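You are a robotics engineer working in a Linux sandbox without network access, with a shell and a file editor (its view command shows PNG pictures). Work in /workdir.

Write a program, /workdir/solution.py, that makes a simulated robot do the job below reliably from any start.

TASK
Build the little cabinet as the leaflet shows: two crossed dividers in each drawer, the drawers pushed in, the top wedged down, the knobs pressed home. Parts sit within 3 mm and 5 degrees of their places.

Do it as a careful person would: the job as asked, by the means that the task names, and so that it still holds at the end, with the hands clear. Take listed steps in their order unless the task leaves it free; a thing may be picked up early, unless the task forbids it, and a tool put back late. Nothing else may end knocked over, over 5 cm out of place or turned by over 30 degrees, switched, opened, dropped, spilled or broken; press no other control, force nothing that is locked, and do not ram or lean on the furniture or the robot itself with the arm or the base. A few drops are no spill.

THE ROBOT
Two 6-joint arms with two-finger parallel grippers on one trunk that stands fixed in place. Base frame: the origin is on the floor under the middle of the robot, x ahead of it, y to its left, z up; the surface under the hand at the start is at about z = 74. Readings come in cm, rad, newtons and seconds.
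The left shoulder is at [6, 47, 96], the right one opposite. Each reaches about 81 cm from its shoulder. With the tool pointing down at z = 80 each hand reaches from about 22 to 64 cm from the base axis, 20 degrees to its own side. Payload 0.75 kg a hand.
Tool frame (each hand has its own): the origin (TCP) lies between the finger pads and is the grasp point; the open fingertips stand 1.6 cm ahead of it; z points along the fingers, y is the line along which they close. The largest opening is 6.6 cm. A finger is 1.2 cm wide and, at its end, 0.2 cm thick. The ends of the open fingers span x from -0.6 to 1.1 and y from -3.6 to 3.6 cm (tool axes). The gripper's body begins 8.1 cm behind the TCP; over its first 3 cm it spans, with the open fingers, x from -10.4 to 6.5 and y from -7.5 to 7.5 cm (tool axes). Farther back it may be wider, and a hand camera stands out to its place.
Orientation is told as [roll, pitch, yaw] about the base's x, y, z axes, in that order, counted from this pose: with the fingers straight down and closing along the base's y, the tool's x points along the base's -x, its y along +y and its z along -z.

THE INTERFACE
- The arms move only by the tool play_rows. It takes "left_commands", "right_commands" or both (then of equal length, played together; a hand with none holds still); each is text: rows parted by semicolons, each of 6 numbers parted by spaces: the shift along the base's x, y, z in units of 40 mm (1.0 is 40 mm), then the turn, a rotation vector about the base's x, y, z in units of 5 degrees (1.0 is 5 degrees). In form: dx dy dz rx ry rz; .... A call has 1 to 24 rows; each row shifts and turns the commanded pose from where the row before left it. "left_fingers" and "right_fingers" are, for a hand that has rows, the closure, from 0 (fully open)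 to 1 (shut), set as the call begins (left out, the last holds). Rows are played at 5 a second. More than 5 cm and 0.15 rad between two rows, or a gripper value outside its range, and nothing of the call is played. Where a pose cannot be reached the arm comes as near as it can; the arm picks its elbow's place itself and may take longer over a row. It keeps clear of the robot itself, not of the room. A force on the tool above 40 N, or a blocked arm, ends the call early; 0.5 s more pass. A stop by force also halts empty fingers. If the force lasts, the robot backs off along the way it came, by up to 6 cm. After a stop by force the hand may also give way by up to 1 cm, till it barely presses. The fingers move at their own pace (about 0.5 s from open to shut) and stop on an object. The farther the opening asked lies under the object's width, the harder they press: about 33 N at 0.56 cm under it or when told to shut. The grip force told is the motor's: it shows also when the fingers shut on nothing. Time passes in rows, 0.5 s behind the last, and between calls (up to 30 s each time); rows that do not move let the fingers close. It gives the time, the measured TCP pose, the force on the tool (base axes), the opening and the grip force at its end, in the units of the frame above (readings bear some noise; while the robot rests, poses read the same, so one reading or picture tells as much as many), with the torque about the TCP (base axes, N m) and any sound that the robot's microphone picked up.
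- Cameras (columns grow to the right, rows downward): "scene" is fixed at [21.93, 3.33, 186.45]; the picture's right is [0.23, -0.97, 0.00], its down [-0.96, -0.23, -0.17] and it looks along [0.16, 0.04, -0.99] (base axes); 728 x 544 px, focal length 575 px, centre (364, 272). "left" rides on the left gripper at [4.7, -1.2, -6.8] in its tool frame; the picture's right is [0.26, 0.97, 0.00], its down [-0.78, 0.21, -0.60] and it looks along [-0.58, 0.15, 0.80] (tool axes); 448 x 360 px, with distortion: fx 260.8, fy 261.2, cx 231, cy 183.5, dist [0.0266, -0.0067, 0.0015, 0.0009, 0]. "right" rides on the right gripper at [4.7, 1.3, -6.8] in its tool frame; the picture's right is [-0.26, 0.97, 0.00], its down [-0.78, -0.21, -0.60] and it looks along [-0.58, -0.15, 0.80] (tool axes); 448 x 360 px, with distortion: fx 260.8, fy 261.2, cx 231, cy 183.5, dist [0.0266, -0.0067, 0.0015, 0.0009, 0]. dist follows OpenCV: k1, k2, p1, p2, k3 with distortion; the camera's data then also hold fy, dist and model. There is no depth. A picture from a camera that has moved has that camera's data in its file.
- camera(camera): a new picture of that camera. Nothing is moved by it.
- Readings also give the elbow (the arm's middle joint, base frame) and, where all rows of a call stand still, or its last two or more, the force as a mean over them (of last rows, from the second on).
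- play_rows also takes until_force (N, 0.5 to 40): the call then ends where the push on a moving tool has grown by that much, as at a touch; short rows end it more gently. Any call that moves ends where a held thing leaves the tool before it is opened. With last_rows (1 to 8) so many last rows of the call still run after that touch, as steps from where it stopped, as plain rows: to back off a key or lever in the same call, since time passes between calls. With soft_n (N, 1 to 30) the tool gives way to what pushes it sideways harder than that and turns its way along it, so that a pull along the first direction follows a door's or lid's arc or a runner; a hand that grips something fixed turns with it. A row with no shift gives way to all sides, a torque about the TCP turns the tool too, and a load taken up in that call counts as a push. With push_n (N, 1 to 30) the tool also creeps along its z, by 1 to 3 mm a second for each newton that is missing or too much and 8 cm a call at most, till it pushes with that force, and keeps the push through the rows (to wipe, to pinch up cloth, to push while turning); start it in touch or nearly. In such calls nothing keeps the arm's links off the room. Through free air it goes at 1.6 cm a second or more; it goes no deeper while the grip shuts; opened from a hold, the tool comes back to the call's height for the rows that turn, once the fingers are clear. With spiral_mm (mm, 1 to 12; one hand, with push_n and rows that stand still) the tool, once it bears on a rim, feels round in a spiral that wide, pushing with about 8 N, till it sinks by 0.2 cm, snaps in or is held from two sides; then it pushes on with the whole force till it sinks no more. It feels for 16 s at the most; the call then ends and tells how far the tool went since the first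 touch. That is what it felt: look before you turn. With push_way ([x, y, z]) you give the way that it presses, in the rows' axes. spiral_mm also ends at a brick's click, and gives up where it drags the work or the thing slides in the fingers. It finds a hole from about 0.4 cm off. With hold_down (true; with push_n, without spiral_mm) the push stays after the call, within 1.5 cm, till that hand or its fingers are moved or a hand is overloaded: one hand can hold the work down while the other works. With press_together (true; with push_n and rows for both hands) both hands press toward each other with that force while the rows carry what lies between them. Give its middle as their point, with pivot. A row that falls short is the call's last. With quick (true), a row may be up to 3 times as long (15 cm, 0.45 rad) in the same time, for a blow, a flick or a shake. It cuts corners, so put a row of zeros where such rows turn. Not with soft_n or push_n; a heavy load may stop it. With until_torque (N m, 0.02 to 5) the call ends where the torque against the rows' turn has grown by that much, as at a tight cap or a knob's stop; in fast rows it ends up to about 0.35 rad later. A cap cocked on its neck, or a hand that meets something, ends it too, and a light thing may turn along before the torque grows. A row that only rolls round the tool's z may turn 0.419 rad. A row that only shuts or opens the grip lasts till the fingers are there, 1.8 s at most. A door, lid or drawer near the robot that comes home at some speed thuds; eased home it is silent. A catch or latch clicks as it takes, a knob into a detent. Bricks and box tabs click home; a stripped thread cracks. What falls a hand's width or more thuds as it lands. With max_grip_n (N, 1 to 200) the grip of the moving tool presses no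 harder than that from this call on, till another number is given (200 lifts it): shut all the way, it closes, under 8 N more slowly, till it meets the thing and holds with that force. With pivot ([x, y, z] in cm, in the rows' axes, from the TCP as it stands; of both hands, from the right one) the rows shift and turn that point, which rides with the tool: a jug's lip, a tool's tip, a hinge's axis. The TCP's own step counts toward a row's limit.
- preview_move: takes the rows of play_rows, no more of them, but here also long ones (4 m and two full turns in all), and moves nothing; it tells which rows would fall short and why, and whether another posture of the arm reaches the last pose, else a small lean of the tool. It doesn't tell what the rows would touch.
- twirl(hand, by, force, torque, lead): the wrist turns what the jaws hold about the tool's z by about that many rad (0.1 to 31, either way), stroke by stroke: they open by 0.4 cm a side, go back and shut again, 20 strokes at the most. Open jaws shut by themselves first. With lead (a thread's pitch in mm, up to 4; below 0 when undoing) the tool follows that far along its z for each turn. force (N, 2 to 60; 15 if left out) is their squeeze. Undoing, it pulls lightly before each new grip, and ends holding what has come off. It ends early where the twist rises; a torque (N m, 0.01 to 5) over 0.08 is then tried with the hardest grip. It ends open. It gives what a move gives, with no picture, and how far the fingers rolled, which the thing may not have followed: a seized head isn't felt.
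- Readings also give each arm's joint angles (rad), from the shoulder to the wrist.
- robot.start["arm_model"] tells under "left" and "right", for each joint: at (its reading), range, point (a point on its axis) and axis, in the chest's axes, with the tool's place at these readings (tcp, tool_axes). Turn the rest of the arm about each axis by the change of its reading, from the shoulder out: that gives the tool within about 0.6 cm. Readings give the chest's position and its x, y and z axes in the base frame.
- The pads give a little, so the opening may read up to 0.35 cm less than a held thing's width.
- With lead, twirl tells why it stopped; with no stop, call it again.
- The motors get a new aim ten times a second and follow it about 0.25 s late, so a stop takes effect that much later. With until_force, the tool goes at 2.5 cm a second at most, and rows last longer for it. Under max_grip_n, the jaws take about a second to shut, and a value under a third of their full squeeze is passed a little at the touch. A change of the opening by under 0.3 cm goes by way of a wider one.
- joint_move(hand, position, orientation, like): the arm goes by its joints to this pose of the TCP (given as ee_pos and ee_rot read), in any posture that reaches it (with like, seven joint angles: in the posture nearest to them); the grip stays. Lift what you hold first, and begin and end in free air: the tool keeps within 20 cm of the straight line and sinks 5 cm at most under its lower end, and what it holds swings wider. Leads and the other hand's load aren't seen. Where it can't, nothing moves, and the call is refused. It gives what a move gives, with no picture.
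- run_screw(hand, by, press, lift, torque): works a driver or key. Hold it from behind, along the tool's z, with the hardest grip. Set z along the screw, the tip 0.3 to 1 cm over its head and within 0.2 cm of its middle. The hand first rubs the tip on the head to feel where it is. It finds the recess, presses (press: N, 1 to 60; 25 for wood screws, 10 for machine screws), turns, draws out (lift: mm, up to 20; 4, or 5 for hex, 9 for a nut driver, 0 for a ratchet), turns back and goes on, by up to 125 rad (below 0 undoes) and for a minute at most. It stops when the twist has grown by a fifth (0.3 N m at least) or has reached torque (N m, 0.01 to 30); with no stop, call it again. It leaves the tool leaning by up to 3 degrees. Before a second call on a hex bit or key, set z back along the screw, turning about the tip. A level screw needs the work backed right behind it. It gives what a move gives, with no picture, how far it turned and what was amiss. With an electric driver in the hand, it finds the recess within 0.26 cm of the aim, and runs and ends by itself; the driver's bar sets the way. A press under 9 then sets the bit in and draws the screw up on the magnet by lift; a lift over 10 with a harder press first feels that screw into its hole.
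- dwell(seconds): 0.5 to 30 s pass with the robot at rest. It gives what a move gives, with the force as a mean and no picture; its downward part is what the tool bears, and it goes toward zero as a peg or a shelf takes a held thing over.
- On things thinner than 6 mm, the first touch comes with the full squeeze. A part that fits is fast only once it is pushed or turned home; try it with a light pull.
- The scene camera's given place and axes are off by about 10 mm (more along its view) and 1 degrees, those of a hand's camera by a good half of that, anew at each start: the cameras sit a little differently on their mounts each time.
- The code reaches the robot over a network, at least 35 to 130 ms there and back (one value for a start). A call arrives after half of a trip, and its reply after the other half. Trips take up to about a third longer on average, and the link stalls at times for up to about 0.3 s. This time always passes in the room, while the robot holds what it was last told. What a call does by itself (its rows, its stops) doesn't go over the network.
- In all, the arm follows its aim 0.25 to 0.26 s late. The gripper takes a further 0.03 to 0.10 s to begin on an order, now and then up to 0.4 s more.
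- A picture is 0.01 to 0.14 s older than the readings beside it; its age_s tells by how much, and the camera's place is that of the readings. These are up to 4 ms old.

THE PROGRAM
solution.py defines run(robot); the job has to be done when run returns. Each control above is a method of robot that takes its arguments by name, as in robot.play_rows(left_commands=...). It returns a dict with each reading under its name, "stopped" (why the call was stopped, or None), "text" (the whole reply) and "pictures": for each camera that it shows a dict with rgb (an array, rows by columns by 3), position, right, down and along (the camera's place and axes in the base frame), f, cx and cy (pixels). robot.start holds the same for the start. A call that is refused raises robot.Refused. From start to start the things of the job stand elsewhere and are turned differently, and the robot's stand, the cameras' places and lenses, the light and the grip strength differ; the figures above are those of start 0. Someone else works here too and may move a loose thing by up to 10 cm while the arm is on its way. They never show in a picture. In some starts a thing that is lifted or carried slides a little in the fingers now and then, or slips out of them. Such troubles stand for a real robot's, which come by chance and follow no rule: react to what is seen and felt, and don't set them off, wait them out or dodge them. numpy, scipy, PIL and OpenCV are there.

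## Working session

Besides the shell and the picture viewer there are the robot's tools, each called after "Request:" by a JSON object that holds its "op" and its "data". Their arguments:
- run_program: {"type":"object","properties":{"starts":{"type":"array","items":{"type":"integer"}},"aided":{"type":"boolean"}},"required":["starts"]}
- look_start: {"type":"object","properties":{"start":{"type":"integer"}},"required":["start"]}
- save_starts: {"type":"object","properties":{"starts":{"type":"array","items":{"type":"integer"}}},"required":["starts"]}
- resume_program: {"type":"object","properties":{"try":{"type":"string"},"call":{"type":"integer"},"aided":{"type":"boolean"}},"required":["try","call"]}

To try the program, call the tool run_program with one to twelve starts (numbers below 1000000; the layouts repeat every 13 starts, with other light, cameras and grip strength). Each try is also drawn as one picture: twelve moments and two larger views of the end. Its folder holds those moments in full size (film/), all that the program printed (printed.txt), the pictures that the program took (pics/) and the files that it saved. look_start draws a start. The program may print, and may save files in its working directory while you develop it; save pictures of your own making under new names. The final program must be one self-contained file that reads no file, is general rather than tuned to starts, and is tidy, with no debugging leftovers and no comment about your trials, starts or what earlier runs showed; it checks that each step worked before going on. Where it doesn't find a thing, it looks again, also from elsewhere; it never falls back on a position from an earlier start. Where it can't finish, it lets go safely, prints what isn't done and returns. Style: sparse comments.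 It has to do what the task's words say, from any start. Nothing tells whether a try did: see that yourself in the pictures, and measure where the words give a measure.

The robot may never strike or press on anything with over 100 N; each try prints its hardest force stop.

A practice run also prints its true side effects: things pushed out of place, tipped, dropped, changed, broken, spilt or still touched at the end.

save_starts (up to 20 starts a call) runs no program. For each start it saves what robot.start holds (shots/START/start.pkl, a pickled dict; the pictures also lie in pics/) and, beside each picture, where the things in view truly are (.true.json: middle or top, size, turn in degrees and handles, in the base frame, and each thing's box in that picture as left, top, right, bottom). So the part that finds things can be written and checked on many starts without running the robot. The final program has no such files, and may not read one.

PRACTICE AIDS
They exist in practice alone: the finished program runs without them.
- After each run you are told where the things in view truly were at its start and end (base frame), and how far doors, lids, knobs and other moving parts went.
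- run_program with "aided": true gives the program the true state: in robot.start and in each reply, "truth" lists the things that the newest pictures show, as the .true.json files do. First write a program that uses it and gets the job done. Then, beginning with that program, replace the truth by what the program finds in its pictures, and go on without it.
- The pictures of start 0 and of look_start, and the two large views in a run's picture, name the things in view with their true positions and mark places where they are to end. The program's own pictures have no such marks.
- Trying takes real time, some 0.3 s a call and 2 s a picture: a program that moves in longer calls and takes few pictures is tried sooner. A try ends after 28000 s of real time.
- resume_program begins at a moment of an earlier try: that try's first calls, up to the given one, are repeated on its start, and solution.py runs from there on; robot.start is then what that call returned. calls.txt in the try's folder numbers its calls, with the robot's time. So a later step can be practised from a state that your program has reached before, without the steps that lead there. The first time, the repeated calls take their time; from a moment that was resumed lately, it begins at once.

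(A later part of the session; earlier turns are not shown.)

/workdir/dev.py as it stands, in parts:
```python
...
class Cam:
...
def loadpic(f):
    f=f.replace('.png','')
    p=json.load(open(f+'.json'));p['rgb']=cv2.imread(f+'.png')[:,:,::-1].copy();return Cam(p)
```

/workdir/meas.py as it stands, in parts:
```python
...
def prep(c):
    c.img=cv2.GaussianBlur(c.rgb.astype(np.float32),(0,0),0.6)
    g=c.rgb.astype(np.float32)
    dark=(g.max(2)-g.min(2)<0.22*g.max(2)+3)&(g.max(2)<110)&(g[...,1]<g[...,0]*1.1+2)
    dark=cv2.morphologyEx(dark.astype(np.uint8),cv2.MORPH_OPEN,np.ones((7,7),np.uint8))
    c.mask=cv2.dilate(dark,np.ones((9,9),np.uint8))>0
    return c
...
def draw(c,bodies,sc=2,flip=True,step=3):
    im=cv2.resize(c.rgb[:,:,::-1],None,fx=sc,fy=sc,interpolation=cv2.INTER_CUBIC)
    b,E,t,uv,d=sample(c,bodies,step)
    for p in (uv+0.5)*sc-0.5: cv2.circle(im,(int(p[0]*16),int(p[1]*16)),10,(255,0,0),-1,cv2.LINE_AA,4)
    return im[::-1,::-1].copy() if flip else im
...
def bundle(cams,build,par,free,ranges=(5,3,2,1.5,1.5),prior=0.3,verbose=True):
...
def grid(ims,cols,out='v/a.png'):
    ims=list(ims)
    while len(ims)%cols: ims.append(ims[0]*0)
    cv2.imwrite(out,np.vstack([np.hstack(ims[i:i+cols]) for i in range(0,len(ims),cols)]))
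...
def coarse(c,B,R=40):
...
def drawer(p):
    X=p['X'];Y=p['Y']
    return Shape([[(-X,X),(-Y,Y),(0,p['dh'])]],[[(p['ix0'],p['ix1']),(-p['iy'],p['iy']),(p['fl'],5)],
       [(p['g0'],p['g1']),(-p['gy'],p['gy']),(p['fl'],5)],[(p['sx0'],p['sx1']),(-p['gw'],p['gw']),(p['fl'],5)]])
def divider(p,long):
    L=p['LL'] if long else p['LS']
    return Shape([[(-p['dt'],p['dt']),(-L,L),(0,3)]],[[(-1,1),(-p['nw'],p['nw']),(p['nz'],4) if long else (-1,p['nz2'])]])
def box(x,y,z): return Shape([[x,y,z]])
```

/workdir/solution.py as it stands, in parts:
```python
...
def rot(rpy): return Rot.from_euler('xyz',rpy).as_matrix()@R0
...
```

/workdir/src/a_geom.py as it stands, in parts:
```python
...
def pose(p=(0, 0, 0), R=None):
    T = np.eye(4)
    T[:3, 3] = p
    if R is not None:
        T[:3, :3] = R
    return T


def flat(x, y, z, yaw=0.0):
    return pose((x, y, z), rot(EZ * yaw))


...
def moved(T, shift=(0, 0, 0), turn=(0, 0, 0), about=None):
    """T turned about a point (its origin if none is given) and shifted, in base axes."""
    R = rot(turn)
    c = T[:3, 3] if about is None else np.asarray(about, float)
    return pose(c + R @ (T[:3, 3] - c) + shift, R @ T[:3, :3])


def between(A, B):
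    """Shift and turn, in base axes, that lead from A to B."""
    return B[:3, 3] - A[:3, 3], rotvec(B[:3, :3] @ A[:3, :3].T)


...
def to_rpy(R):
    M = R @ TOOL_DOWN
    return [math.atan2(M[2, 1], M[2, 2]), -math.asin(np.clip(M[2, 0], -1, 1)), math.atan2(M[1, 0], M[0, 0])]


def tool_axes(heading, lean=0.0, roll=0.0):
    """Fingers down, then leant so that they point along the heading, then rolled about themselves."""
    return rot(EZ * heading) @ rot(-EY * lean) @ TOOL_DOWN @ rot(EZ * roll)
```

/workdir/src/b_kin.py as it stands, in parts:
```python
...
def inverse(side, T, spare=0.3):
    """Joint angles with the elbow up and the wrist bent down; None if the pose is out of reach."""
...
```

View /workdir/v/a.png

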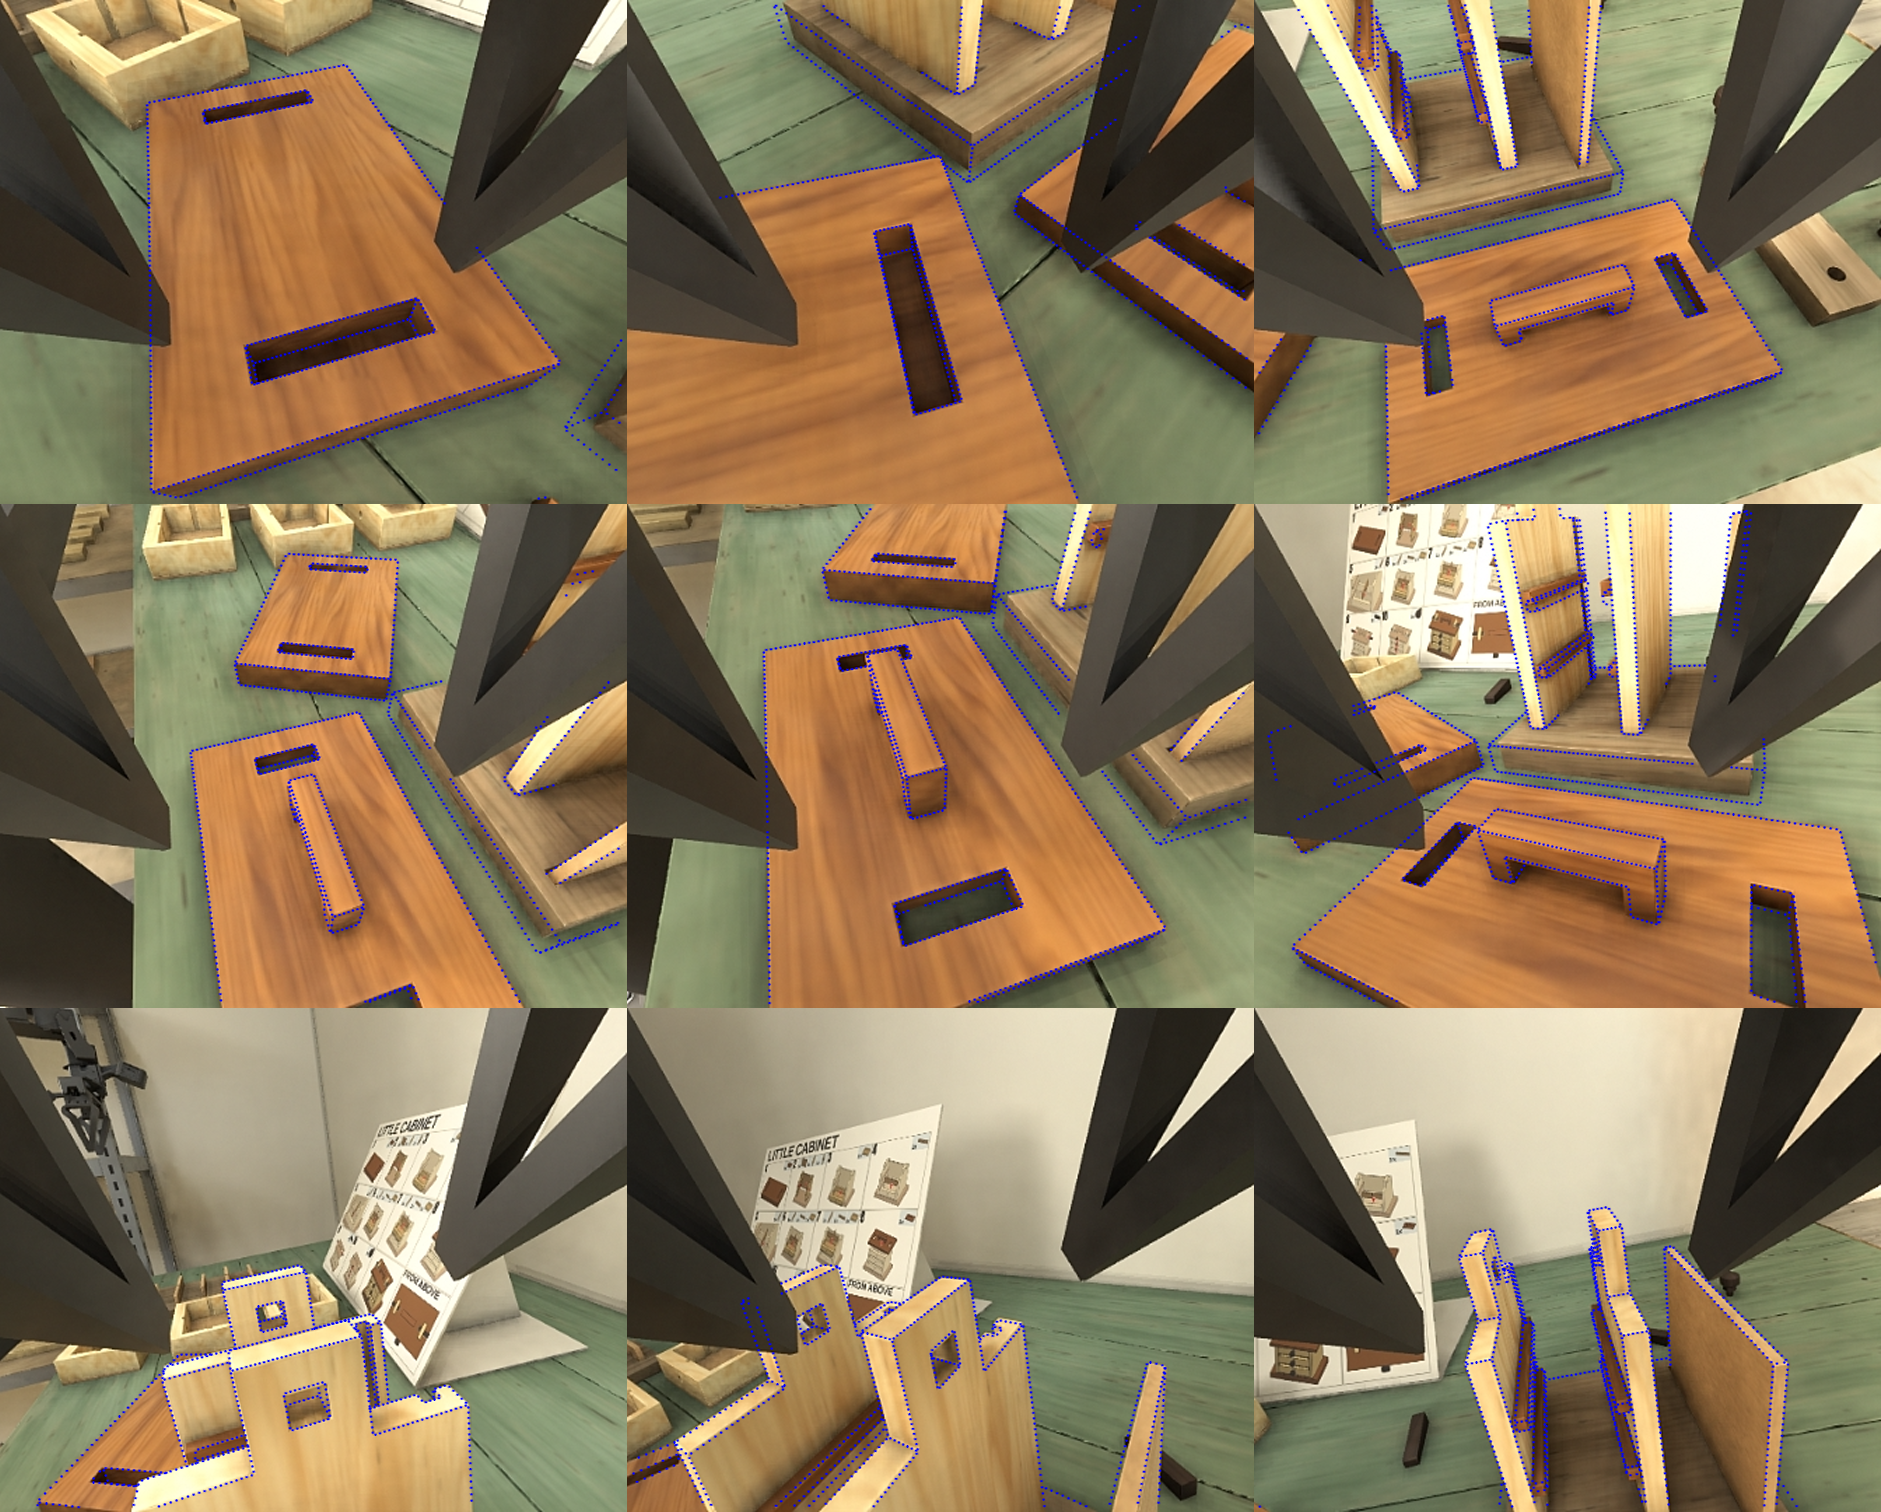

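```bash
cd /workdir; cat > m3.py <<'EOF'
__name__='x'
exec(open('m2.py').read())
for c,T in zip(cams,pickle.load(open('v/T.pkl','rb'))): c.T=T
par.update(kx0=43.3,kx1=59.3,ky0=-21.7,ky1=-5.3,tt=1.0,hz=2.9)
free=[k for k in par if k not in ('fx','fy','ta','bt','sz','kz')]
par=bundle(cams,build,par,free,ranges=(6,5,4,3,2,2,1.5,1.5,1.5))
for c,T in zip(cams,T0): print(*between(T,c.T))
B=build(par)
grid([draw(c,B,2,step=5) for c in [cams[i] for i in (3,6,7,9)]],2)
EOF
time python3 m3.py
cat > m4.py <<'EOF'
exec(open('meas.py').read())
D='runs/004_start4/pics/'
cams=[prep(loadpic(D+f'{i:03d}_left')) for i in (41,43,46,48,50,53,55)]
T0=[c.T.copy() for c in cams]
par=dict(X=4.85,Y=6.5,dh=3.6,ix0=-3.55,ix1=3.85,iy=5.5,fl=0.5,g0=-0.2,g1=0.5,gy=5.9,sx0=-3.85,sx1=4.15,gw=0.35,LL=5.85,LS=3.85,dt=0.3,nw=0.35,nz=1.5,nz2=1.5,
 x0=31.7,y0=29.1,a0=-6*DEG,x1=45,y1=27.7,a1=DEG,x2=58.2,y2=27.5,a2=0,kx0=29,kx1=54.5,ky0=37,ky1=51,kz=75.6,
 **{f'v{i}':x for i,x in enumerate([30.6,35,39.6,44,48.6,53])},**{f'w{i}':0 for i in range(6)})
def build(p):
    d=drawer(p);l=divider(p,1);s=divider(p,0)
    return [(d,flat(p[f'x{i}'],p[f'y{i}'],74,p[f'a{i}'])) for i in range(3)]+[((l,s)[i%2],pose((p[f'v{i}'],44,74.6),rot(EY*p[f'w{i}']))) for i in range(6)]+[(box((p['kx0'],p['kx1']),(p['ky0'],p['ky1']),(74,p['kz'])),np.eye(4))]
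B=build(par)
for c in cams:
    print(coarse(c,B))
    bundle([c],build,par,[],ranges=(6,4,3),verbose=False)
free=[k for k in par if k not in ('x0','y0','Y','dh')]
par=bundle(cams,build,par,free,ranges=(8,8,6,5,4,3,2,2,1.5,1.5,1.5))
for c,T in zip(cams,T0): print(*between(T,c.T))
B=build(par)
grid([draw(c,B,1.4,step=4) for c in cams[:4]+cams[5:]],3,'v/b.png')
EOF
time python3 m4.py
```

```text
n 5742 med 0.16358388659372913
mx=3.063(0.006)  my0=6.529(0.004)  my1=7.843(0.004)  md=1.766(0.024)  tt=1.196(0.005)  hw=0.776(0.003)  hl=3.576(0.006)  sx=2.090(0.005)  sy0=6.522(0.004)  sy1=7.882(0.004)  hi=2.450(0.015)  hz=2.779(0.012)  fa=-0.476(0.001)  tx=34.072(0.009)  ty=-15.070(0.007)  H=12.998(0.004)  st=0.586(0.002)  tw=1.988(0.004)  rx0=-5.364(0.014)  rx1=4.102(0.051)  ry=1.274(0.005)  r10=3.817(0.018)  r11=4.597(0.014)  r20=8.427(0.010)  r21=8.433(0.012)  gx0=4.293(0.017)  gx1=5.030(0.012)  gy=0.079(0.017)  hx=0.675(0.007)  hz0=14.109(0.008)  hz1=15.359(0.008)  s1x=51.373(0.011)  s1y=-7.552(0.008)  s2x=51.377(0.012)  s2y=-14.577(0.008)  kx0=43.334(0.010)  kx1=59.379(0.022)  ky0=-21.558(0.010)  ky1=-5.542(0.008)  s1r=-0.002(0.001)  s2r=-0.001(0.001)  by=-19.831(0.008)  br=0.038(0.001)  bx=51.383(0.015)
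[-0.214  0.366 -0.579] [ 0.074  0.014 -0.001]
[-0.478  0.526 -0.935] [ 0.075  0.019 -0.009]
[-0.131  0.174 -0.437] [ 0.074  0.013 -0.01 ]
[-0.289  0.501 -0.681] [ 0.071  0.003 -0.025]
[-0.701  0.53  -1.122] [ 0.071  0.005 -0.025]
[-0.675  0.524 -1.176] [ 0.065 -0.005 -0.033]
[-0.13   0.828 -0.541] [ 0.065  0.001 -0.029]
[-0.108  0.596 -0.417] [ 0.063 -0.024 -0.037]
[ 0.314  0.544 -0.328] [ 0.06  -0.024 -0.034]
[-0.065  0.431 -0.418] [0.062 0.019 0.003]
[0.54  0.195 0.339] [-0.022  0.088  0.056]
0.6820509
0.7850397
0.63215786
0.5745341
0.69193196
0.5037893
0.74684364
n 4646 med 0.1363165602863522
X=4.850(0.003)  ix0=-3.263(0.004)  ix1=3.944(0.004)  iy=5.607(0.003)  fl=0.572(0.012)  g0=-0.035(0.009)  g1=0.687(0.009)  gy=5.905(0.008)  sx0=-3.562(0.011)  sx1=3.997(0.015)  gw=0.384(0.005)  LL=5.819(0.006)  LS=3.808(0.007)  dt=0.292(0.001)  nw=0.363(0.005)  nz=1.371(0.016)  nz2=1.548(0.019)  a0=-0.110(0.001)  x1=44.982(0.007)  y1=27.639(0.007)  a1=0.017(0.001)  x2=58.208(0.023)  y2=27.486(0.012)  a2=0.000(0.002)  kx0=28.814(0.007)  kx1=54.831(0.040)  ky0=37.256(0.005)  ky1=50.760(0.008)  kz=75.587(0.005)  v0=30.587(0.018)  v1=35.127(0.025)  v2=39.631(0.025)  v3=44.158(0.031)  v4=47.907(0.017)  v5=53.218(0.054)  w0=-0.013(0.006)  w1=-0.024(0.008)  w2=-0.025(0.008)  w3=-0.032(0.010)  w4=0.605(0.012)  w5=-0.053(0.017)
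[0.601 0.367 0.231] [-0.01   0.058  0.091]
[ 0.27   0.031 -0.029] [-0.005  0.046  0.092]
[0.457 0.686 0.09 ] [-0.018  0.054  0.093]
[1.301 0.72  0.12 ] [-0.021  0.003  0.111]
[0.57  0.119 0.09 ] [-0.025  0.05   0.094]
[ 0.778  0.641 -0.107] [-0.02   0.032  0.112]
[ 0.211 -0.13  -0.208] [-0.018  0.035  0.097]
real	0m12.323s
user	0m13.662s
sys	0m0.140s

real	0m8.719s
user	0m10.180s
sys	0m0.104s
```

View /workdir/v/b.png

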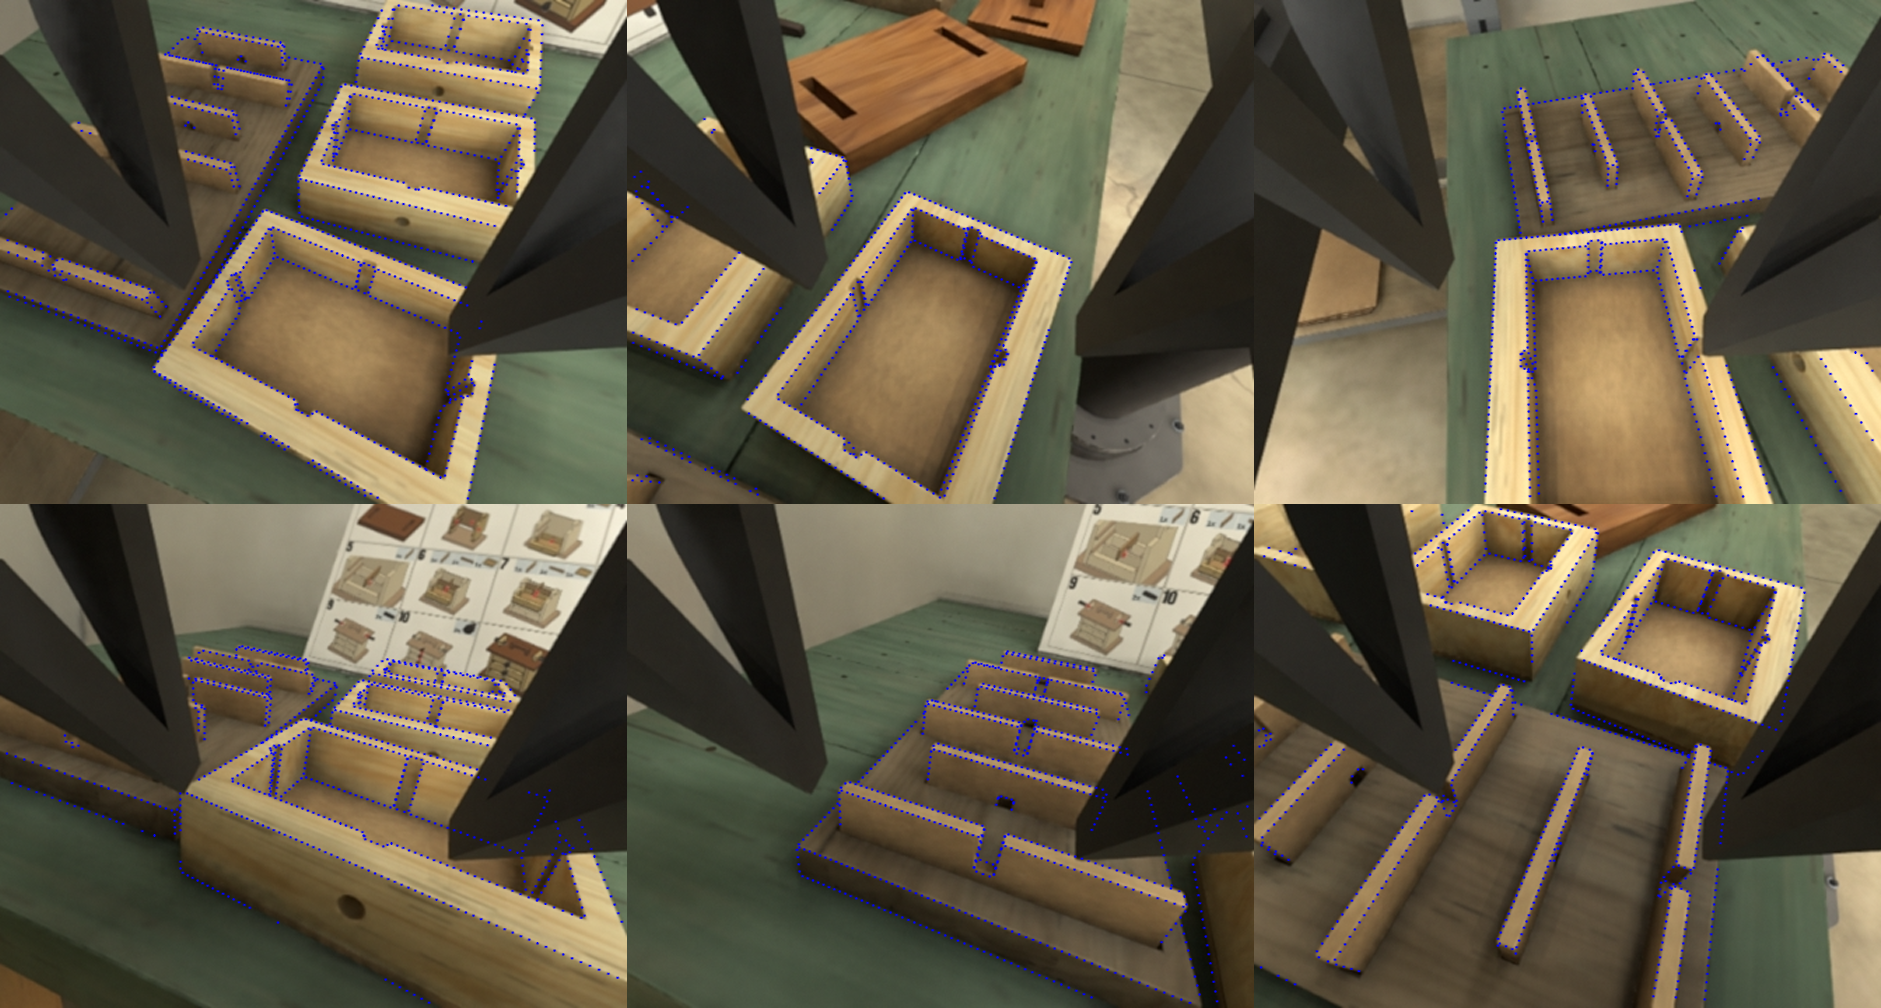

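```bash
cd /workdir; cat > build.py <<'EOF'
import sys
files=sys.argv[1:]
out='\n\n'.join(open(f if f.endswith('.py') else f'/workdir/src/{f}.py').read().strip('\n')+'\n' for f in files)
open('/workdir/solution.py','w').write(out)
compile(out,'solution.py','exec')
print(len(out.splitlines()),'lines')
EOF
cat > x1.py <<'EOF'
import pickle
CAM={'left':np.array([4.7,-1.2,-6.8]),'right':np.array([4.7,1.3,-6.8])}
def run(robot):
    np.set_printoptions(precision=3,suppress=True,linewidth=170)
    log=[]
    def jm(h,T):
        try:
            r=robot.joint_move(hand=h,position=[float(x) for x in T[:3,3]],orientation=[float(x) for x in to_rpy(T[:3,:3])])
            return r
        except robot.Refused as e:
            print('refused',h,T[:3,3],e)
    def snap(name,h,r,cmd=None):
        c=robot.camera(camera=h)['pictures'][h]
        log.append((name,h,dict(r),c,cmd))
    jm('left',pose((30,55,105),tool_axes(0)))
    T=pose((38,-8,88),tool_axes(0.6,0.3))
    r=jm('right',T);snap('step','right',r,T)
    for ax in range(3):
        for sg,n in ((1,6),(-1,12),(1,6)):
            for i in range(n):
                d=np.eye(3)[ax]*0.1*sg;T=moved(T,d)
                r=robot.play_rows(right_commands=' '.join(map(str,[*(d/4),0,0,0])))
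                print(ax,T[:3,3],r['right_ee_pos'],r['right_ee_rot'],r['right_ft_force'],r['right_joint angles'])
                if i%2: snap('step','right',r,T)
                else: log.append(('nopic','right',dict(r),None,T))
    for h in ('left','right'):
        jm(h,pose((45,35 if h=='left' else -35,108),tool_axes(0,1.2)))
    for f in (0,0.25,0.5,0.75,0.9,1.0,0):
        r=robot.play_rows(left_commands='0 0 0 0 0 0',right_commands='0 0 0 0 0 0',left_fingers=f,right_fingers=f)
        print(f,r['left_finger_gap'],r['right_finger_gap'],r['left_gripper_force'],r['time'])
        snap('finger','left',r);snap('finger','right',r)
    pickle.dump(log,open('log.pkl','wb'))
EOF
python3 build.py a_geom b_kin x1.py
```

```text
178 lines
```

Request:
{"op": "run_program", "data": {"starts": [4]}}

```text
start 4: the program ran to its end; ended at 74 s after 134 calls; force stops 0; side effects: none; picture: runs/005_start4/film.png
truly, at the start (base frame, cm): cabinet foot middle [42.3, 7.9, 75.1], turned 63.0 degrees; cabinet side middle [51.3, -7.9, 83.7], turned -90.0 degrees; cabinet side middle [51.3, -14.1, 83.7], turned -90.0 degrees; cabinet back middle [51.3, -19.7, 81.0], turned 0.0 degrees; cabinet top middle [34.1, -15.0, 76.0], turned -90.0 degrees; tusk wedge middle [65.7, -19.2, 74.6], turned -130.0 degrees; tusk wedge middle [56.9, 3.7, 74.6], turned 7.0 degrees; drawer box middle [31.7, 29.1, 75.8], turned -96.0 degrees; long divider middle [30.6, 44.0, 76.1], turned -90.0 degrees; short divider middle [35.0, 44.0, 76.1], turned -90.0 degrees; drawer box middle [45.0, 27.7, 75.8], turned -89.0 degrees; long divider middle [39.6, 44.0, 76.1], turned -90.0 degrees; short divider middle [44.0, 44.0, 76.1], turned -90.0 degrees; drawer box middle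 [58.2, 27.5, 75.8], turned -90.0 degrees; long divider middle [48.6, 44.0, 76.1], turned -90.0 degrees; short divider middle [53.0, 44.0, 76.1], turned -90.0 degrees
truly, at the end (base frame, cm): cabinet foot middle [42.3, 7.9, 75.1], turned 63.0 degrees; cabinet side middle [51.3, -7.9, 83.7], turned -90.0 degrees; cabinet side middle [51.3, -14.1, 83.7], turned -90.0 degrees; cabinet back middle [51.3, -19.7, 81.0], turned 0.0 degrees; cabinet top middle [34.1, -15.0, 76.0], turned -90.0 degrees; tusk wedge middle [65.7, -19.2, 74.6], turned -130.0 degrees; tusk wedge middle [56.9, 3.7, 74.6], turned 7.0 degrees; drawer box middle [31.7, 29.1, 75.8], turned -96.0 degrees; long divider middle [30.6, 44.0, 76.1], turned -90.0 degrees; short divider middle [35.0, 44.0, 76.1], turned -90.0 degrees; drawer box middle [45.0, 27.7, 75.8], turned -89.0 degrees; long divider middle [39.6, 44.0, 76.1], turned -90.0 degrees; short divider middle [44.0, 44.0, 76.1], turned -90.0 degrees; drawer box middle [58.2, 27.5, 75.8], turned -90.0 degrees; long divider middle [48.6, 44.0, 76.1], turned -90.0 degrees; short divider middle [53.0, 44.0, 76.1], turned -90.0 degrees
, 1.614, -0.129, 0.836, 0.396]
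2 [38.  -8.  88.5] [37.59, -8.66, 86.76] [-0.016, -0.26, 0.601] [-0.2, -1.1, -1.4] [0.92, 0.454, 0.0, 1.614, -0.129, 0.836, 0.396]
2 [38.  -8.  88.4] [37.57, -8.63, 86.79] [-0.014, -0.262, 0.601] [-0.2, 0.5, -1.3] [0.92, 0.454, 0.0, 1.614, -0.129, 0.834, 0.396]
2 [38.  -8.  88.3] [37.62, -8.55, 86.83] [-0.014, -0.266, 0.601] [-0.6, -0.2, -0.5] [0.92, 0.452, 0.0, 1.614, -0.129, 0.833, 0.396]
2 [38.  -8.  88.2] [37.65, -8.51, 86.85] [-0.012, -0.267, 0.601] [-0.4, -0.1, -0.3] [0.92, 0.452, 0.0, 1.614, -0.127, 0.829, 0.396]
2 [38.  -8.  88.1] [37.67, -8.51, 86.85] [-0.012, -0.269, 0.601] [-0.8, -0.2, -0.1] [0.92, 0.452, 0.0, 1.613, -0.127, 0.829, 0.396]
2 [38. -8. 88.] [37.7, -8.43, 86.88] [-0.01, -0.272, 0.601] [0.9, 0.0, -0.2] [0.92, 0.452, 0.0, 1.613, -0.127, 0.826, 0.396]
2 [38.  -8.  87.9] [37.76, -8.35, 86.9] [-0.009, -0.276, 0.6] [0.6, -0.1, -0.7] [0.92, 0.452, 0.0, 1.613, -0.127, 0.82, 0.396]
2 [38.  -8.  87.8] [37.76, -8.35, 86.9] [-0.009, -0.278, 0.6] [-0.2, -0.4, 0.9] [0.92, 0.452, 0.0, 1.613, -0.127, 0.819, 0.396]
2 [38.  -8.  87.7] [37.81, -8.28, 86.92] [-0.007, -0.281, 0.6] [1.0, 0.6, 1.0] [0.92, 0.452, 0.0, 1.614, -0.127, 0.815, 0.396]
2 [38.  -8.  87.6] [37.82, -8.25, 86.91] [-0.005, -0.283, 0.6] [1.5, 1.2, 0.3] [0.92, 0.452, 0.0, 1.614, -0.127, 0.812, 0.396]
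2 [38.  -8.  87.5] [37.84, -8.23, 86.92] [-0.005, -0.285, 0.6] [0.7, -0.3, 1.1] [0.92, 0.452, 0.0, 1.614, -0.129, 0.81, 0.396]
2 [38.  -8.  87.4] [37.85, -8.21, 86.9] [-0.005, -0.287, 0.6] [0.7, -0.6, 1.3] [0.92, 0.454, 0.0, 1.614, -0.129, 0.808, 0.396]
2 [38.  -8.  87.5] [37.85, -8.22, 86.89] [-0.005, -0.287, 0.6] [0.0, -0.5, 0.4] [0.92, 0.454, 0.0, 1.616, -0.129, 0.808, 0.396]
2 [38.  -8.  87.6] [37.81, -8.26, 86.85] [-0.005, -0.285, 0.6] [0.6, 1.1, -0.1] [0.92, 0.454, 0.0, 1.616, -0.129, 0.808, 0.396]
2 [38.  -8.  87.7] [37.79, -8.28, 86.83] [-0.006, -0.283, 0.601] [-0.1, -0.8, 1.8] [0.92, 0.454, 0.0, 1.616, -0.129, 0.81, 0.396]
2 [38.  -8.  87.8] [37.76, -8.34, 86.79] [-0.007, -0.279, 0.601] [0.2, 0.9, -0.4] [0.92, 0.454, 0.0, 1.616, -0.129, 0.813, 0.396]
2 [38.  -8.  87.9] [37.72, -8.42, 86.77] [-0.009, -0.274, 0.6] [-0.1, -0.1, -0.2] [0.92, 0.454, 0.0, 1.616, -0.129, 0.819, 0.396]
2 [38. -8. 88.] [37.7, -8.44, 86.76] [-0.01, -0.272, 0.6] [0.1, -1.0, -1.4] [0.92, 0.454, 0.0, 1.616, -0.129, 0.82, 0.396]
0 6.59 6.6 0.1 67.4
0.25 5.0 4.99 0.1 68.5
0.5 3.31 3.3 0.1 69.6
0.75 1.72 1.68 0.1 70.7
0.9 0.6 0.6 0.1 71.8
1.0 0.01 0.0 25.7 72.9
0 6.63 6.55 0.0 74.2
```

```bash
cd /workdir; cat > t2.py <<'EOF'
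exec(open('meas.py').read())
log=pickle.load(open('runs/005_start4/log.pkl','rb'))
h='right'
for n,h,r,c,T in log:
    if T is None: continue
    q=np.array(r[h+'_joint angles'])[[0,1,3,4,5,6]]*JOINT_SIGN[h]
    print(T[:3,3],np.array(r[h+'_ee_pos'])-T[:3,3],((q-inverse(h,T))*1000).round(),(q*1000).round(),r[h+'_ft_force'])
ims=[c['rgb'][::-1,::-1,::-1].copy() for n,h,r,c,T in log if n=='finger']
grid([ims[i] for i in (0,4,6,10,1,5,7,11)],4)
EOF
python3 t2.py | head -62
```

```text
[38. -8. 88.] [-0.43 -0.12 -1.69] [ 2. 33.  1.  8.  3.  3.] [ 923.  469. 1606. -120.  822.  398.] [2.9, 3.5, -1.4]
[38.1 -8.  88. ] [-0.5  -0.2  -1.66] [ 4. 30.  5.  5.  2.  4.] [ 923.  468. 1607. -122.  822.  396.] [2.0, 2.2, -1.9]
[38.2 -8.  88. ] [-0.56 -0.28 -1.66] [ 6. 28.  8.  0.  3.  6.] [ 923.  468. 1607. -126.  824.  396.] [0.0, 2.0, -2.0]
[38.3 -8.  88. ] [-0.65 -0.28 -1.64] [ 8. 25. 11. -1.  2.  8.] [ 923.  466. 1607. -126.  824.  396.] [0.4, 0.2, -0.5]
[38.4 -8.  88. ] [-0.71 -0.3  -1.63] [ 9. 23. 14. -1.  1. 11.] [ 922.  466. 1607. -126.  824.  396.] [-1.1, 0.4, -0.7]
[38.5 -8.  88. ] [-0.66 -0.34 -1.56] [ 6. 21. 14. -2.  2. 10.] [ 918.  466. 1604. -126.  826.  393.] [-1.4, -1.4, -1.4]
[38.6 -8.  88. ] [-0.67 -0.29 -1.47] [ 8. 19. 15. -3.  2. 10.] [ 918.  466. 1602. -126.  827.  391.] [-1.1, -1.9, -0.7]
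[38.5 -8.  88. ] [-0.57 -0.31 -1.46] [ 6. 21. 10. -2.  3.  8.] [ 918.  466. 1600. -126.  827.  391.] [-0.7, -0.9, -1.1]
[38.4 -8.  88. ] [-0.45 -0.29 -1.44] [ 5. 23.  7. -1.  4.  6.] [ 918.  466. 1600. -126.  827.  391.] [0.5, 1.1, -0.6]
[38.3 -8.  88. ] [-0.35 -0.29 -1.43] [ 3. 25.  4. -1.  5.  3.] [ 918.  466. 1600. -126.  827.  391.] [1.0, 0.2, -0.8]
[38.2 -8.  88. ] [-0.24 -0.28 -1.43] [ 1. 26.  1.  0.  5.  1.] [ 918.  466. 1600. -126.  826.  391.] [2.0, 1.8, -0.5]
[38.1 -8.  88. ] [-0.14 -0.29 -1.43] [-1. 28. -0.  1.  6. -1.] [ 918.  466. 1602. -126.  826.  391.] [2.4, 3.7, -1.6]
[38. -8. 88.] [-0.14 -0.45 -1.58] [-3. 30.  2.  2.  7. -2.] [ 918.  466. 1607. -126.  826.  393.] [3.2, 3.8, -0.9]
[37.9 -8.  88. ] [-0.1  -0.52 -1.68] [-4. 30.  5.  2.  4. -3.] [ 918.  464. 1613. -127.  822.  394.] [3.0, 3.8, 0.0]
[37.8 -8.  88. ] [-0.05 -0.49 -1.68] [-6. 32.  2.  2.  5. -1.] [ 918.  464. 1613. -127.  822.  398.] [3.5, 3.4, -1.0]
[37.7 -8.  88. ] [-0.09 -0.56 -1.67] [-6. 30.  4.  1.  4. -2.] [ 920.  461. 1618. -129.  820.  400.] [2.9, 4.0, -0.2]
[37.6 -8.  88. ] [-0.04 -0.53 -1.67] [-6. 32.  1.  2.  5. -3.] [ 922.  461. 1618. -129.  820.  401.] [3.2, 3.9, -1.6]
[37.5 -8.  88. ] [ 0.01 -0.51 -1.67] [-7. 34.  0.  1.  6. -4.] [ 923.  461. 1620. -131.  820.  403.] [3.3, 3.1, -1.4]
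[37.4 -8.  88. ] [ 0.06 -0.49 -1.67] [-8. 36. -3.  2.  7. -6.] [ 923.  461. 1620. -131.  820.  403.] [3.5, 3.8, -1.0]
[37.5 -8.  88. ] [-0.05 -0.49 -1.66] [-7. 32.  0.  1.  6. -4.] [ 923.  459. 1620. -131.  820.  403.] [2.9, 3.2, -0.7]
[37.6 -8.  88. ] [-0.16 -0.49 -1.66] [-3. 30.  3.  0.  5.  1.] [ 925.  459. 1620. -131.  820.  405.] [0.7, 1.4, -0.9]
[37.7 -8.  88. ] [-0.26 -0.49 -1.64] [-1. 28.  6. -1.  4.  3.] [ 925.  459. 1620. -131.  820.  405.] [1.1, 2.1, -0.9]
[37.8 -8.  88. ] [-0.36 -0.48 -1.63] [ 1. 27.  9. -2.  3.  6.] [ 925.  459. 1620. -131.  820.  405.] [0.7, 2.0, -1.0]
[37.9 -8.  88. ] [-0.47 -0.49 -1.62] [ 3. 25. 12. -2.  4.  8.] [ 925.  459. 1620. -131.  822.  405.] [-0.3, 0.1, -2.3]
[38. -8. 88.] [-0.58 -0.5  -1.61] [ 4. 23. 15. -1.  5.  6.] [ 925.  459. 1620. -129.  824.  401.] [-1.3, -1.5, -0.5]
[38.  -7.9 88. ] [-0.5  -0.51 -1.51] [ 3. 21. 15. -1.  3.  5.] [ 925.  459. 1616. -129.  824.  401.] [-1.6, -1.8, -0.7]
[38.  -7.8 88. ] [-0.48 -0.6  -1.5 ] [ 2. 18. 19. -1.  1.  4.] [ 925.  459. 1616. -129.  824.  401.] [-1.5, -1.8, -1.7]
[38.  -7.7 88. ] [-0.39 -0.6  -1.32] [ 0. 16. 16. -0.  2.  2.] [ 925.  459. 1609. -129.  826.  401.] [-1.5, -2.0, -1.5]
[38.  -7.6 88. ] [-0.32 -0.56 -1.17] [-1. 14. 15.  0.  1.  1.] [ 925.  459. 1604. -129.  827.  401.] [-1.3, -2.6, 0.3]
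[38.  -7.5 88. ] [-0.24 -0.56 -1.02] [-2. 11. 14.  0.  3. -0.] [ 925.  459. 1599. -129.  831.  401.] [-3.2, -2.7, -0.4]
[38.  -7.4 88. ] [-0.23 -0.64 -1.  ] [-4.  9. 18.  1.  1. -2.] [ 925.  459. 1599. -129.  831.  401.] [-2.2, -3.2, 0.5]
[38.  -7.5 88. ] [-0.22 -0.52 -1.  ] [-2. 11. 12.  0.  3. -0.] [ 925.  459. 1597. -129.  831.  401.] [-3.0, -3.1, 0.8]
[38.  -7.6 88. ] [-0.22 -0.41 -0.99] [-1. 14.  8.  0.  5.  1.] [ 925.  459. 1597. -129.  831.  401.] [-1.2, -2.1, -0.1]
[38.  -7.7 88. ] [-0.22 -0.31 -0.98] [ 0. 16.  4. -0.  7.  2.] [ 925.  459. 1597. -129.  831.  401.] [-0.2, 0.6, 1.2]
[38.  -7.8 88. ] [-0.21 -0.19 -0.98] [ 2. 18. -0. -1.  6.  4.] [ 925.  459. 1597. -129.  829.  401.] [0.8, 1.4, 0.2]
[38.  -7.9 88. ] [-0.22 -0.11 -1.02] [ 3. 21. -2. -1.  6.  5.] [ 925.  459. 1599. -129.  827.  401.] [1.4, 2.2, 1.1]
[38. -8. 88.] [-0.31 -0.14 -1.2 ] [ 4. 23.  1. -1.  5.  6.] [ 925.  459. 1606. -129.  824.  401.] [1.6, 2.1, 0.6]
[38.  -8.1 88. ] [-0.35 -0.09 -1.27] [ 6. 25. -2. -2.  7.  8.] [ 925.  459. 1607. -129.  824.  401.] [1.5, 2.2, -0.2]
[38.  -8.2 88. ] [-0.44 -0.12 -1.45] [ 7. 28.  1. -2.  4.  9.] [ 925.  459. 1614. -129.  820.  401.] [1.3, 2.9, -0.6]
[38.  -8.3 88. ] [-0.44 -0.03 -1.46] [ 9. 30. -1. -2.  5. 10.] [ 925.  459. 1616. -129.  819.  401.] [2.3, 3.2, -0.8]
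[38.  -8.4 88. ] [-0.45 -0.11 -1.58] [ 7. 32. -1. -2.  7.  9.] [ 922.  459. 1620. -129.  819.  398.] [1.8, 3.0, -1.1]
[38.  -8.5 88. ] [-0.42 -0.09 -1.61] [ 6. 33. -2. -3.  6.  8.] [ 920.  457. 1623. -129.  817.  396.] [2.4, 5.1, -1.8]
[38.  -8.6 88. ] [-0.48 -0.08 -1.68] [ 8. 34. -0. -3.  4. 10.] [ 920.  456. 1628. -129.  813.  396.] [3.0, 3.7, -0.8]
[38.  -8.5 88. ] [-0.48 -0.18 -1.67] [ 6. 32.  5. -3.  2.  8.] [ 920.  456. 1630. -129.  813.  396.] [1.8, 2.4, -1.5]
[38.  -8.4 88. ] [-0.49 -0.32 -1.67] [ 5. 27.  9. -2.  3.  7.] [ 920.  454. 1630. -129.  815.  396.] [0.6, 1.1, -0.9]
[38.  -8.3 88. ] [-0.51 -0.44 -1.66] [ 4. 25. 11. -2.  3.  5.] [ 920.  454. 1628. -129.  817.  396.] [-0.4, 0.1, -1.9]
[38.  -8.2 88. ] [-0.51 -0.55 -1.63] [ 2. 23. 15. -2.  3.  4.] [ 920.  454. 1628. -129.  819.  396.] [-0.5, -0.8, -0.4]
[38.  -8.1 88. ] [-0.51 -0.65 -1.62] [ 1. 20. 19. -2.  2.  3.] [ 920.  454. 1628. -129.  819.  396.] [-0.9, -0.5, -1.2]
[38. -8. 88.] [-0.45 -0.69 -1.52] [-1. 18. 20. -1. -0.  1.] [ 920.  454. 1625. -129.  819.  396.] [-1.8, -1.0, -0.8]
[38.  -8.  88.1] [-0.39 -0.6  -1.46] [-1. 20. 16. -2.  2.  2.] [ 920.  454. 1620. -129.  824.  396.] [-1.6, -1.6, -0.6]
[38.  -8.  88.2] [-0.38 -0.6  -1.51] [-1. 21. 13. -2.  2.  2.] [ 920.  454. 1616. -129.  827.  396.] [-1.4, -0.8, -1.2]
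[38.  -8.  88.3] [-0.37 -0.59 -1.6 ] [-1. 23. 15. -2. -0.  3.] [ 920.  454. 1616. -129.  827.  396.] [0.1, 0.1, -0.8]
[38.  -8.  88.4] [-0.4  -0.62 -1.69] [-1. 24. 16. -2.  1.  3.] [ 920.  454. 1616. -129.  831.  396.] [-0.9, -0.8, -1.0]
[38.  -8.  88.5] [-0.4  -0.66 -1.77] [-1. 25. 17. -3.  1.  4.] [ 920.  454. 1616. -129.  834.  396.] [-0.4, -1.0, -2.0]
[38.  -8.  88.6] [-0.42 -0.68 -1.86] [-1. 27. 16. -3.  1.  4.] [ 920.  454. 1614. -129.  836.  396.] [0.0, -0.1, -1.9]
[38.  -8.  88.5] [-0.41 -0.66 -1.74] [-1. 25. 15. -3.  3.  4.] [ 920.  454. 1614. -129.  836.  396.] [-0.2, -1.1, -1.4]
[38.  -8.  88.4] [-0.43 -0.63 -1.61] [-1. 24. 14. -2.  4.  3.] [ 920.  454. 1614. -129.  834.  396.] [-0.2, 0.5, -1.3]
[38.  -8.  88.3] [-0.38 -0.55 -1.47] [-1. 21. 13. -2.  6.  3.] [ 920.  452. 1614. -129.  833.  396.] [-0.6, -0.2, -0.5]
[38.  -8.  88.2] [-0.35 -0.51 -1.35] [-1. 19. 11.  0.  4.  2.] [ 920.  452. 1614. -127.  829.  396.] [-0.4, -0.1, -0.3]
[38.  -8.  88.1] [-0.33 -0.51 -1.25] [-1. 18.  9.  0.  7.  2.] [ 920.  452. 1613. -127.  829.  396.] [-0.8, -0.2, -0.1]
[38. -8. 88.] [-0.3  -0.43 -1.12] [-1. 16.  8.  1.  7.  1.] [ 920.  452. 1613. -127.  826.  396.] [0.9, 0.0, -0.2]
[38.  -8.  87.9] [-0.24 -0.35 -1.  ] [-1. 15.  7.  1.  4.  1.] [ 920.  452. 1613. -127.  820.  396.] [0.6, -0.1, -0.7]Exception ignored on flushing sys.stdout:
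BrokenPipeError: [Errno 32] Broken pipe
```

View /workdir/v/a.png

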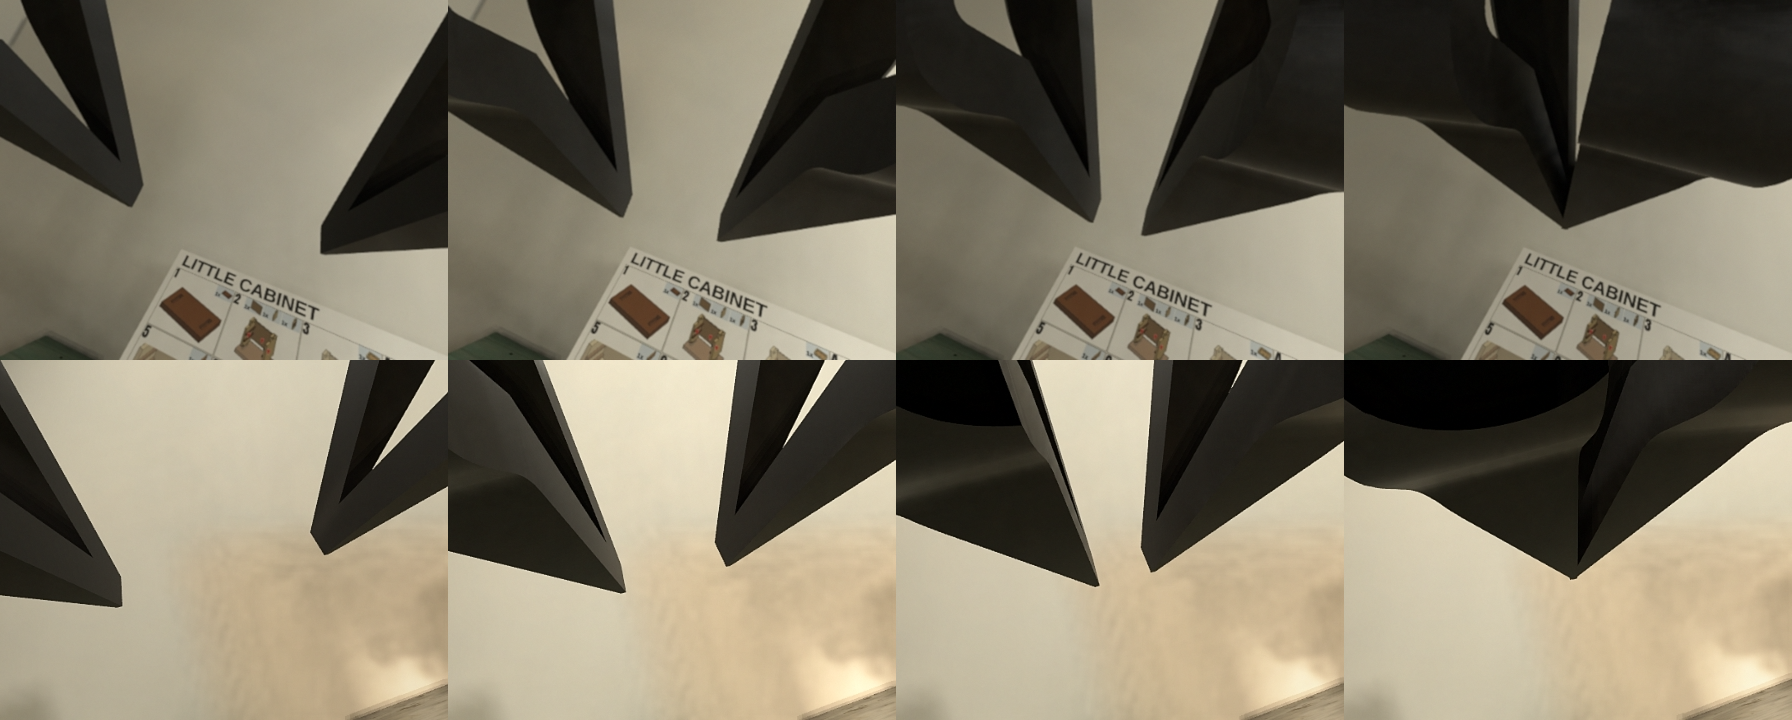

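```bash
cd /workdir; cat > t3.py <<'EOF'
exec(open('meas.py').read())
log=pickle.load(open('runs/005_start4/log.pkl','rb'))
F=[(h,r,Cam(c)) for n,h,r,c,T in log if n=='finger']
ims=[]
for i in (1,7,0,6):
    h,r,c=F[i]
    im=(255*(c.rgb[:,:,::-1]/255.)**0.55).astype(np.uint8)
    im=cv2.resize(im,None,fx=2,fy=2,interpolation=cv2.INTER_CUBIC)
    ims.append(im)
grid(ims,2)
EOF
python3 t3.py
```

```text
(no output)
```

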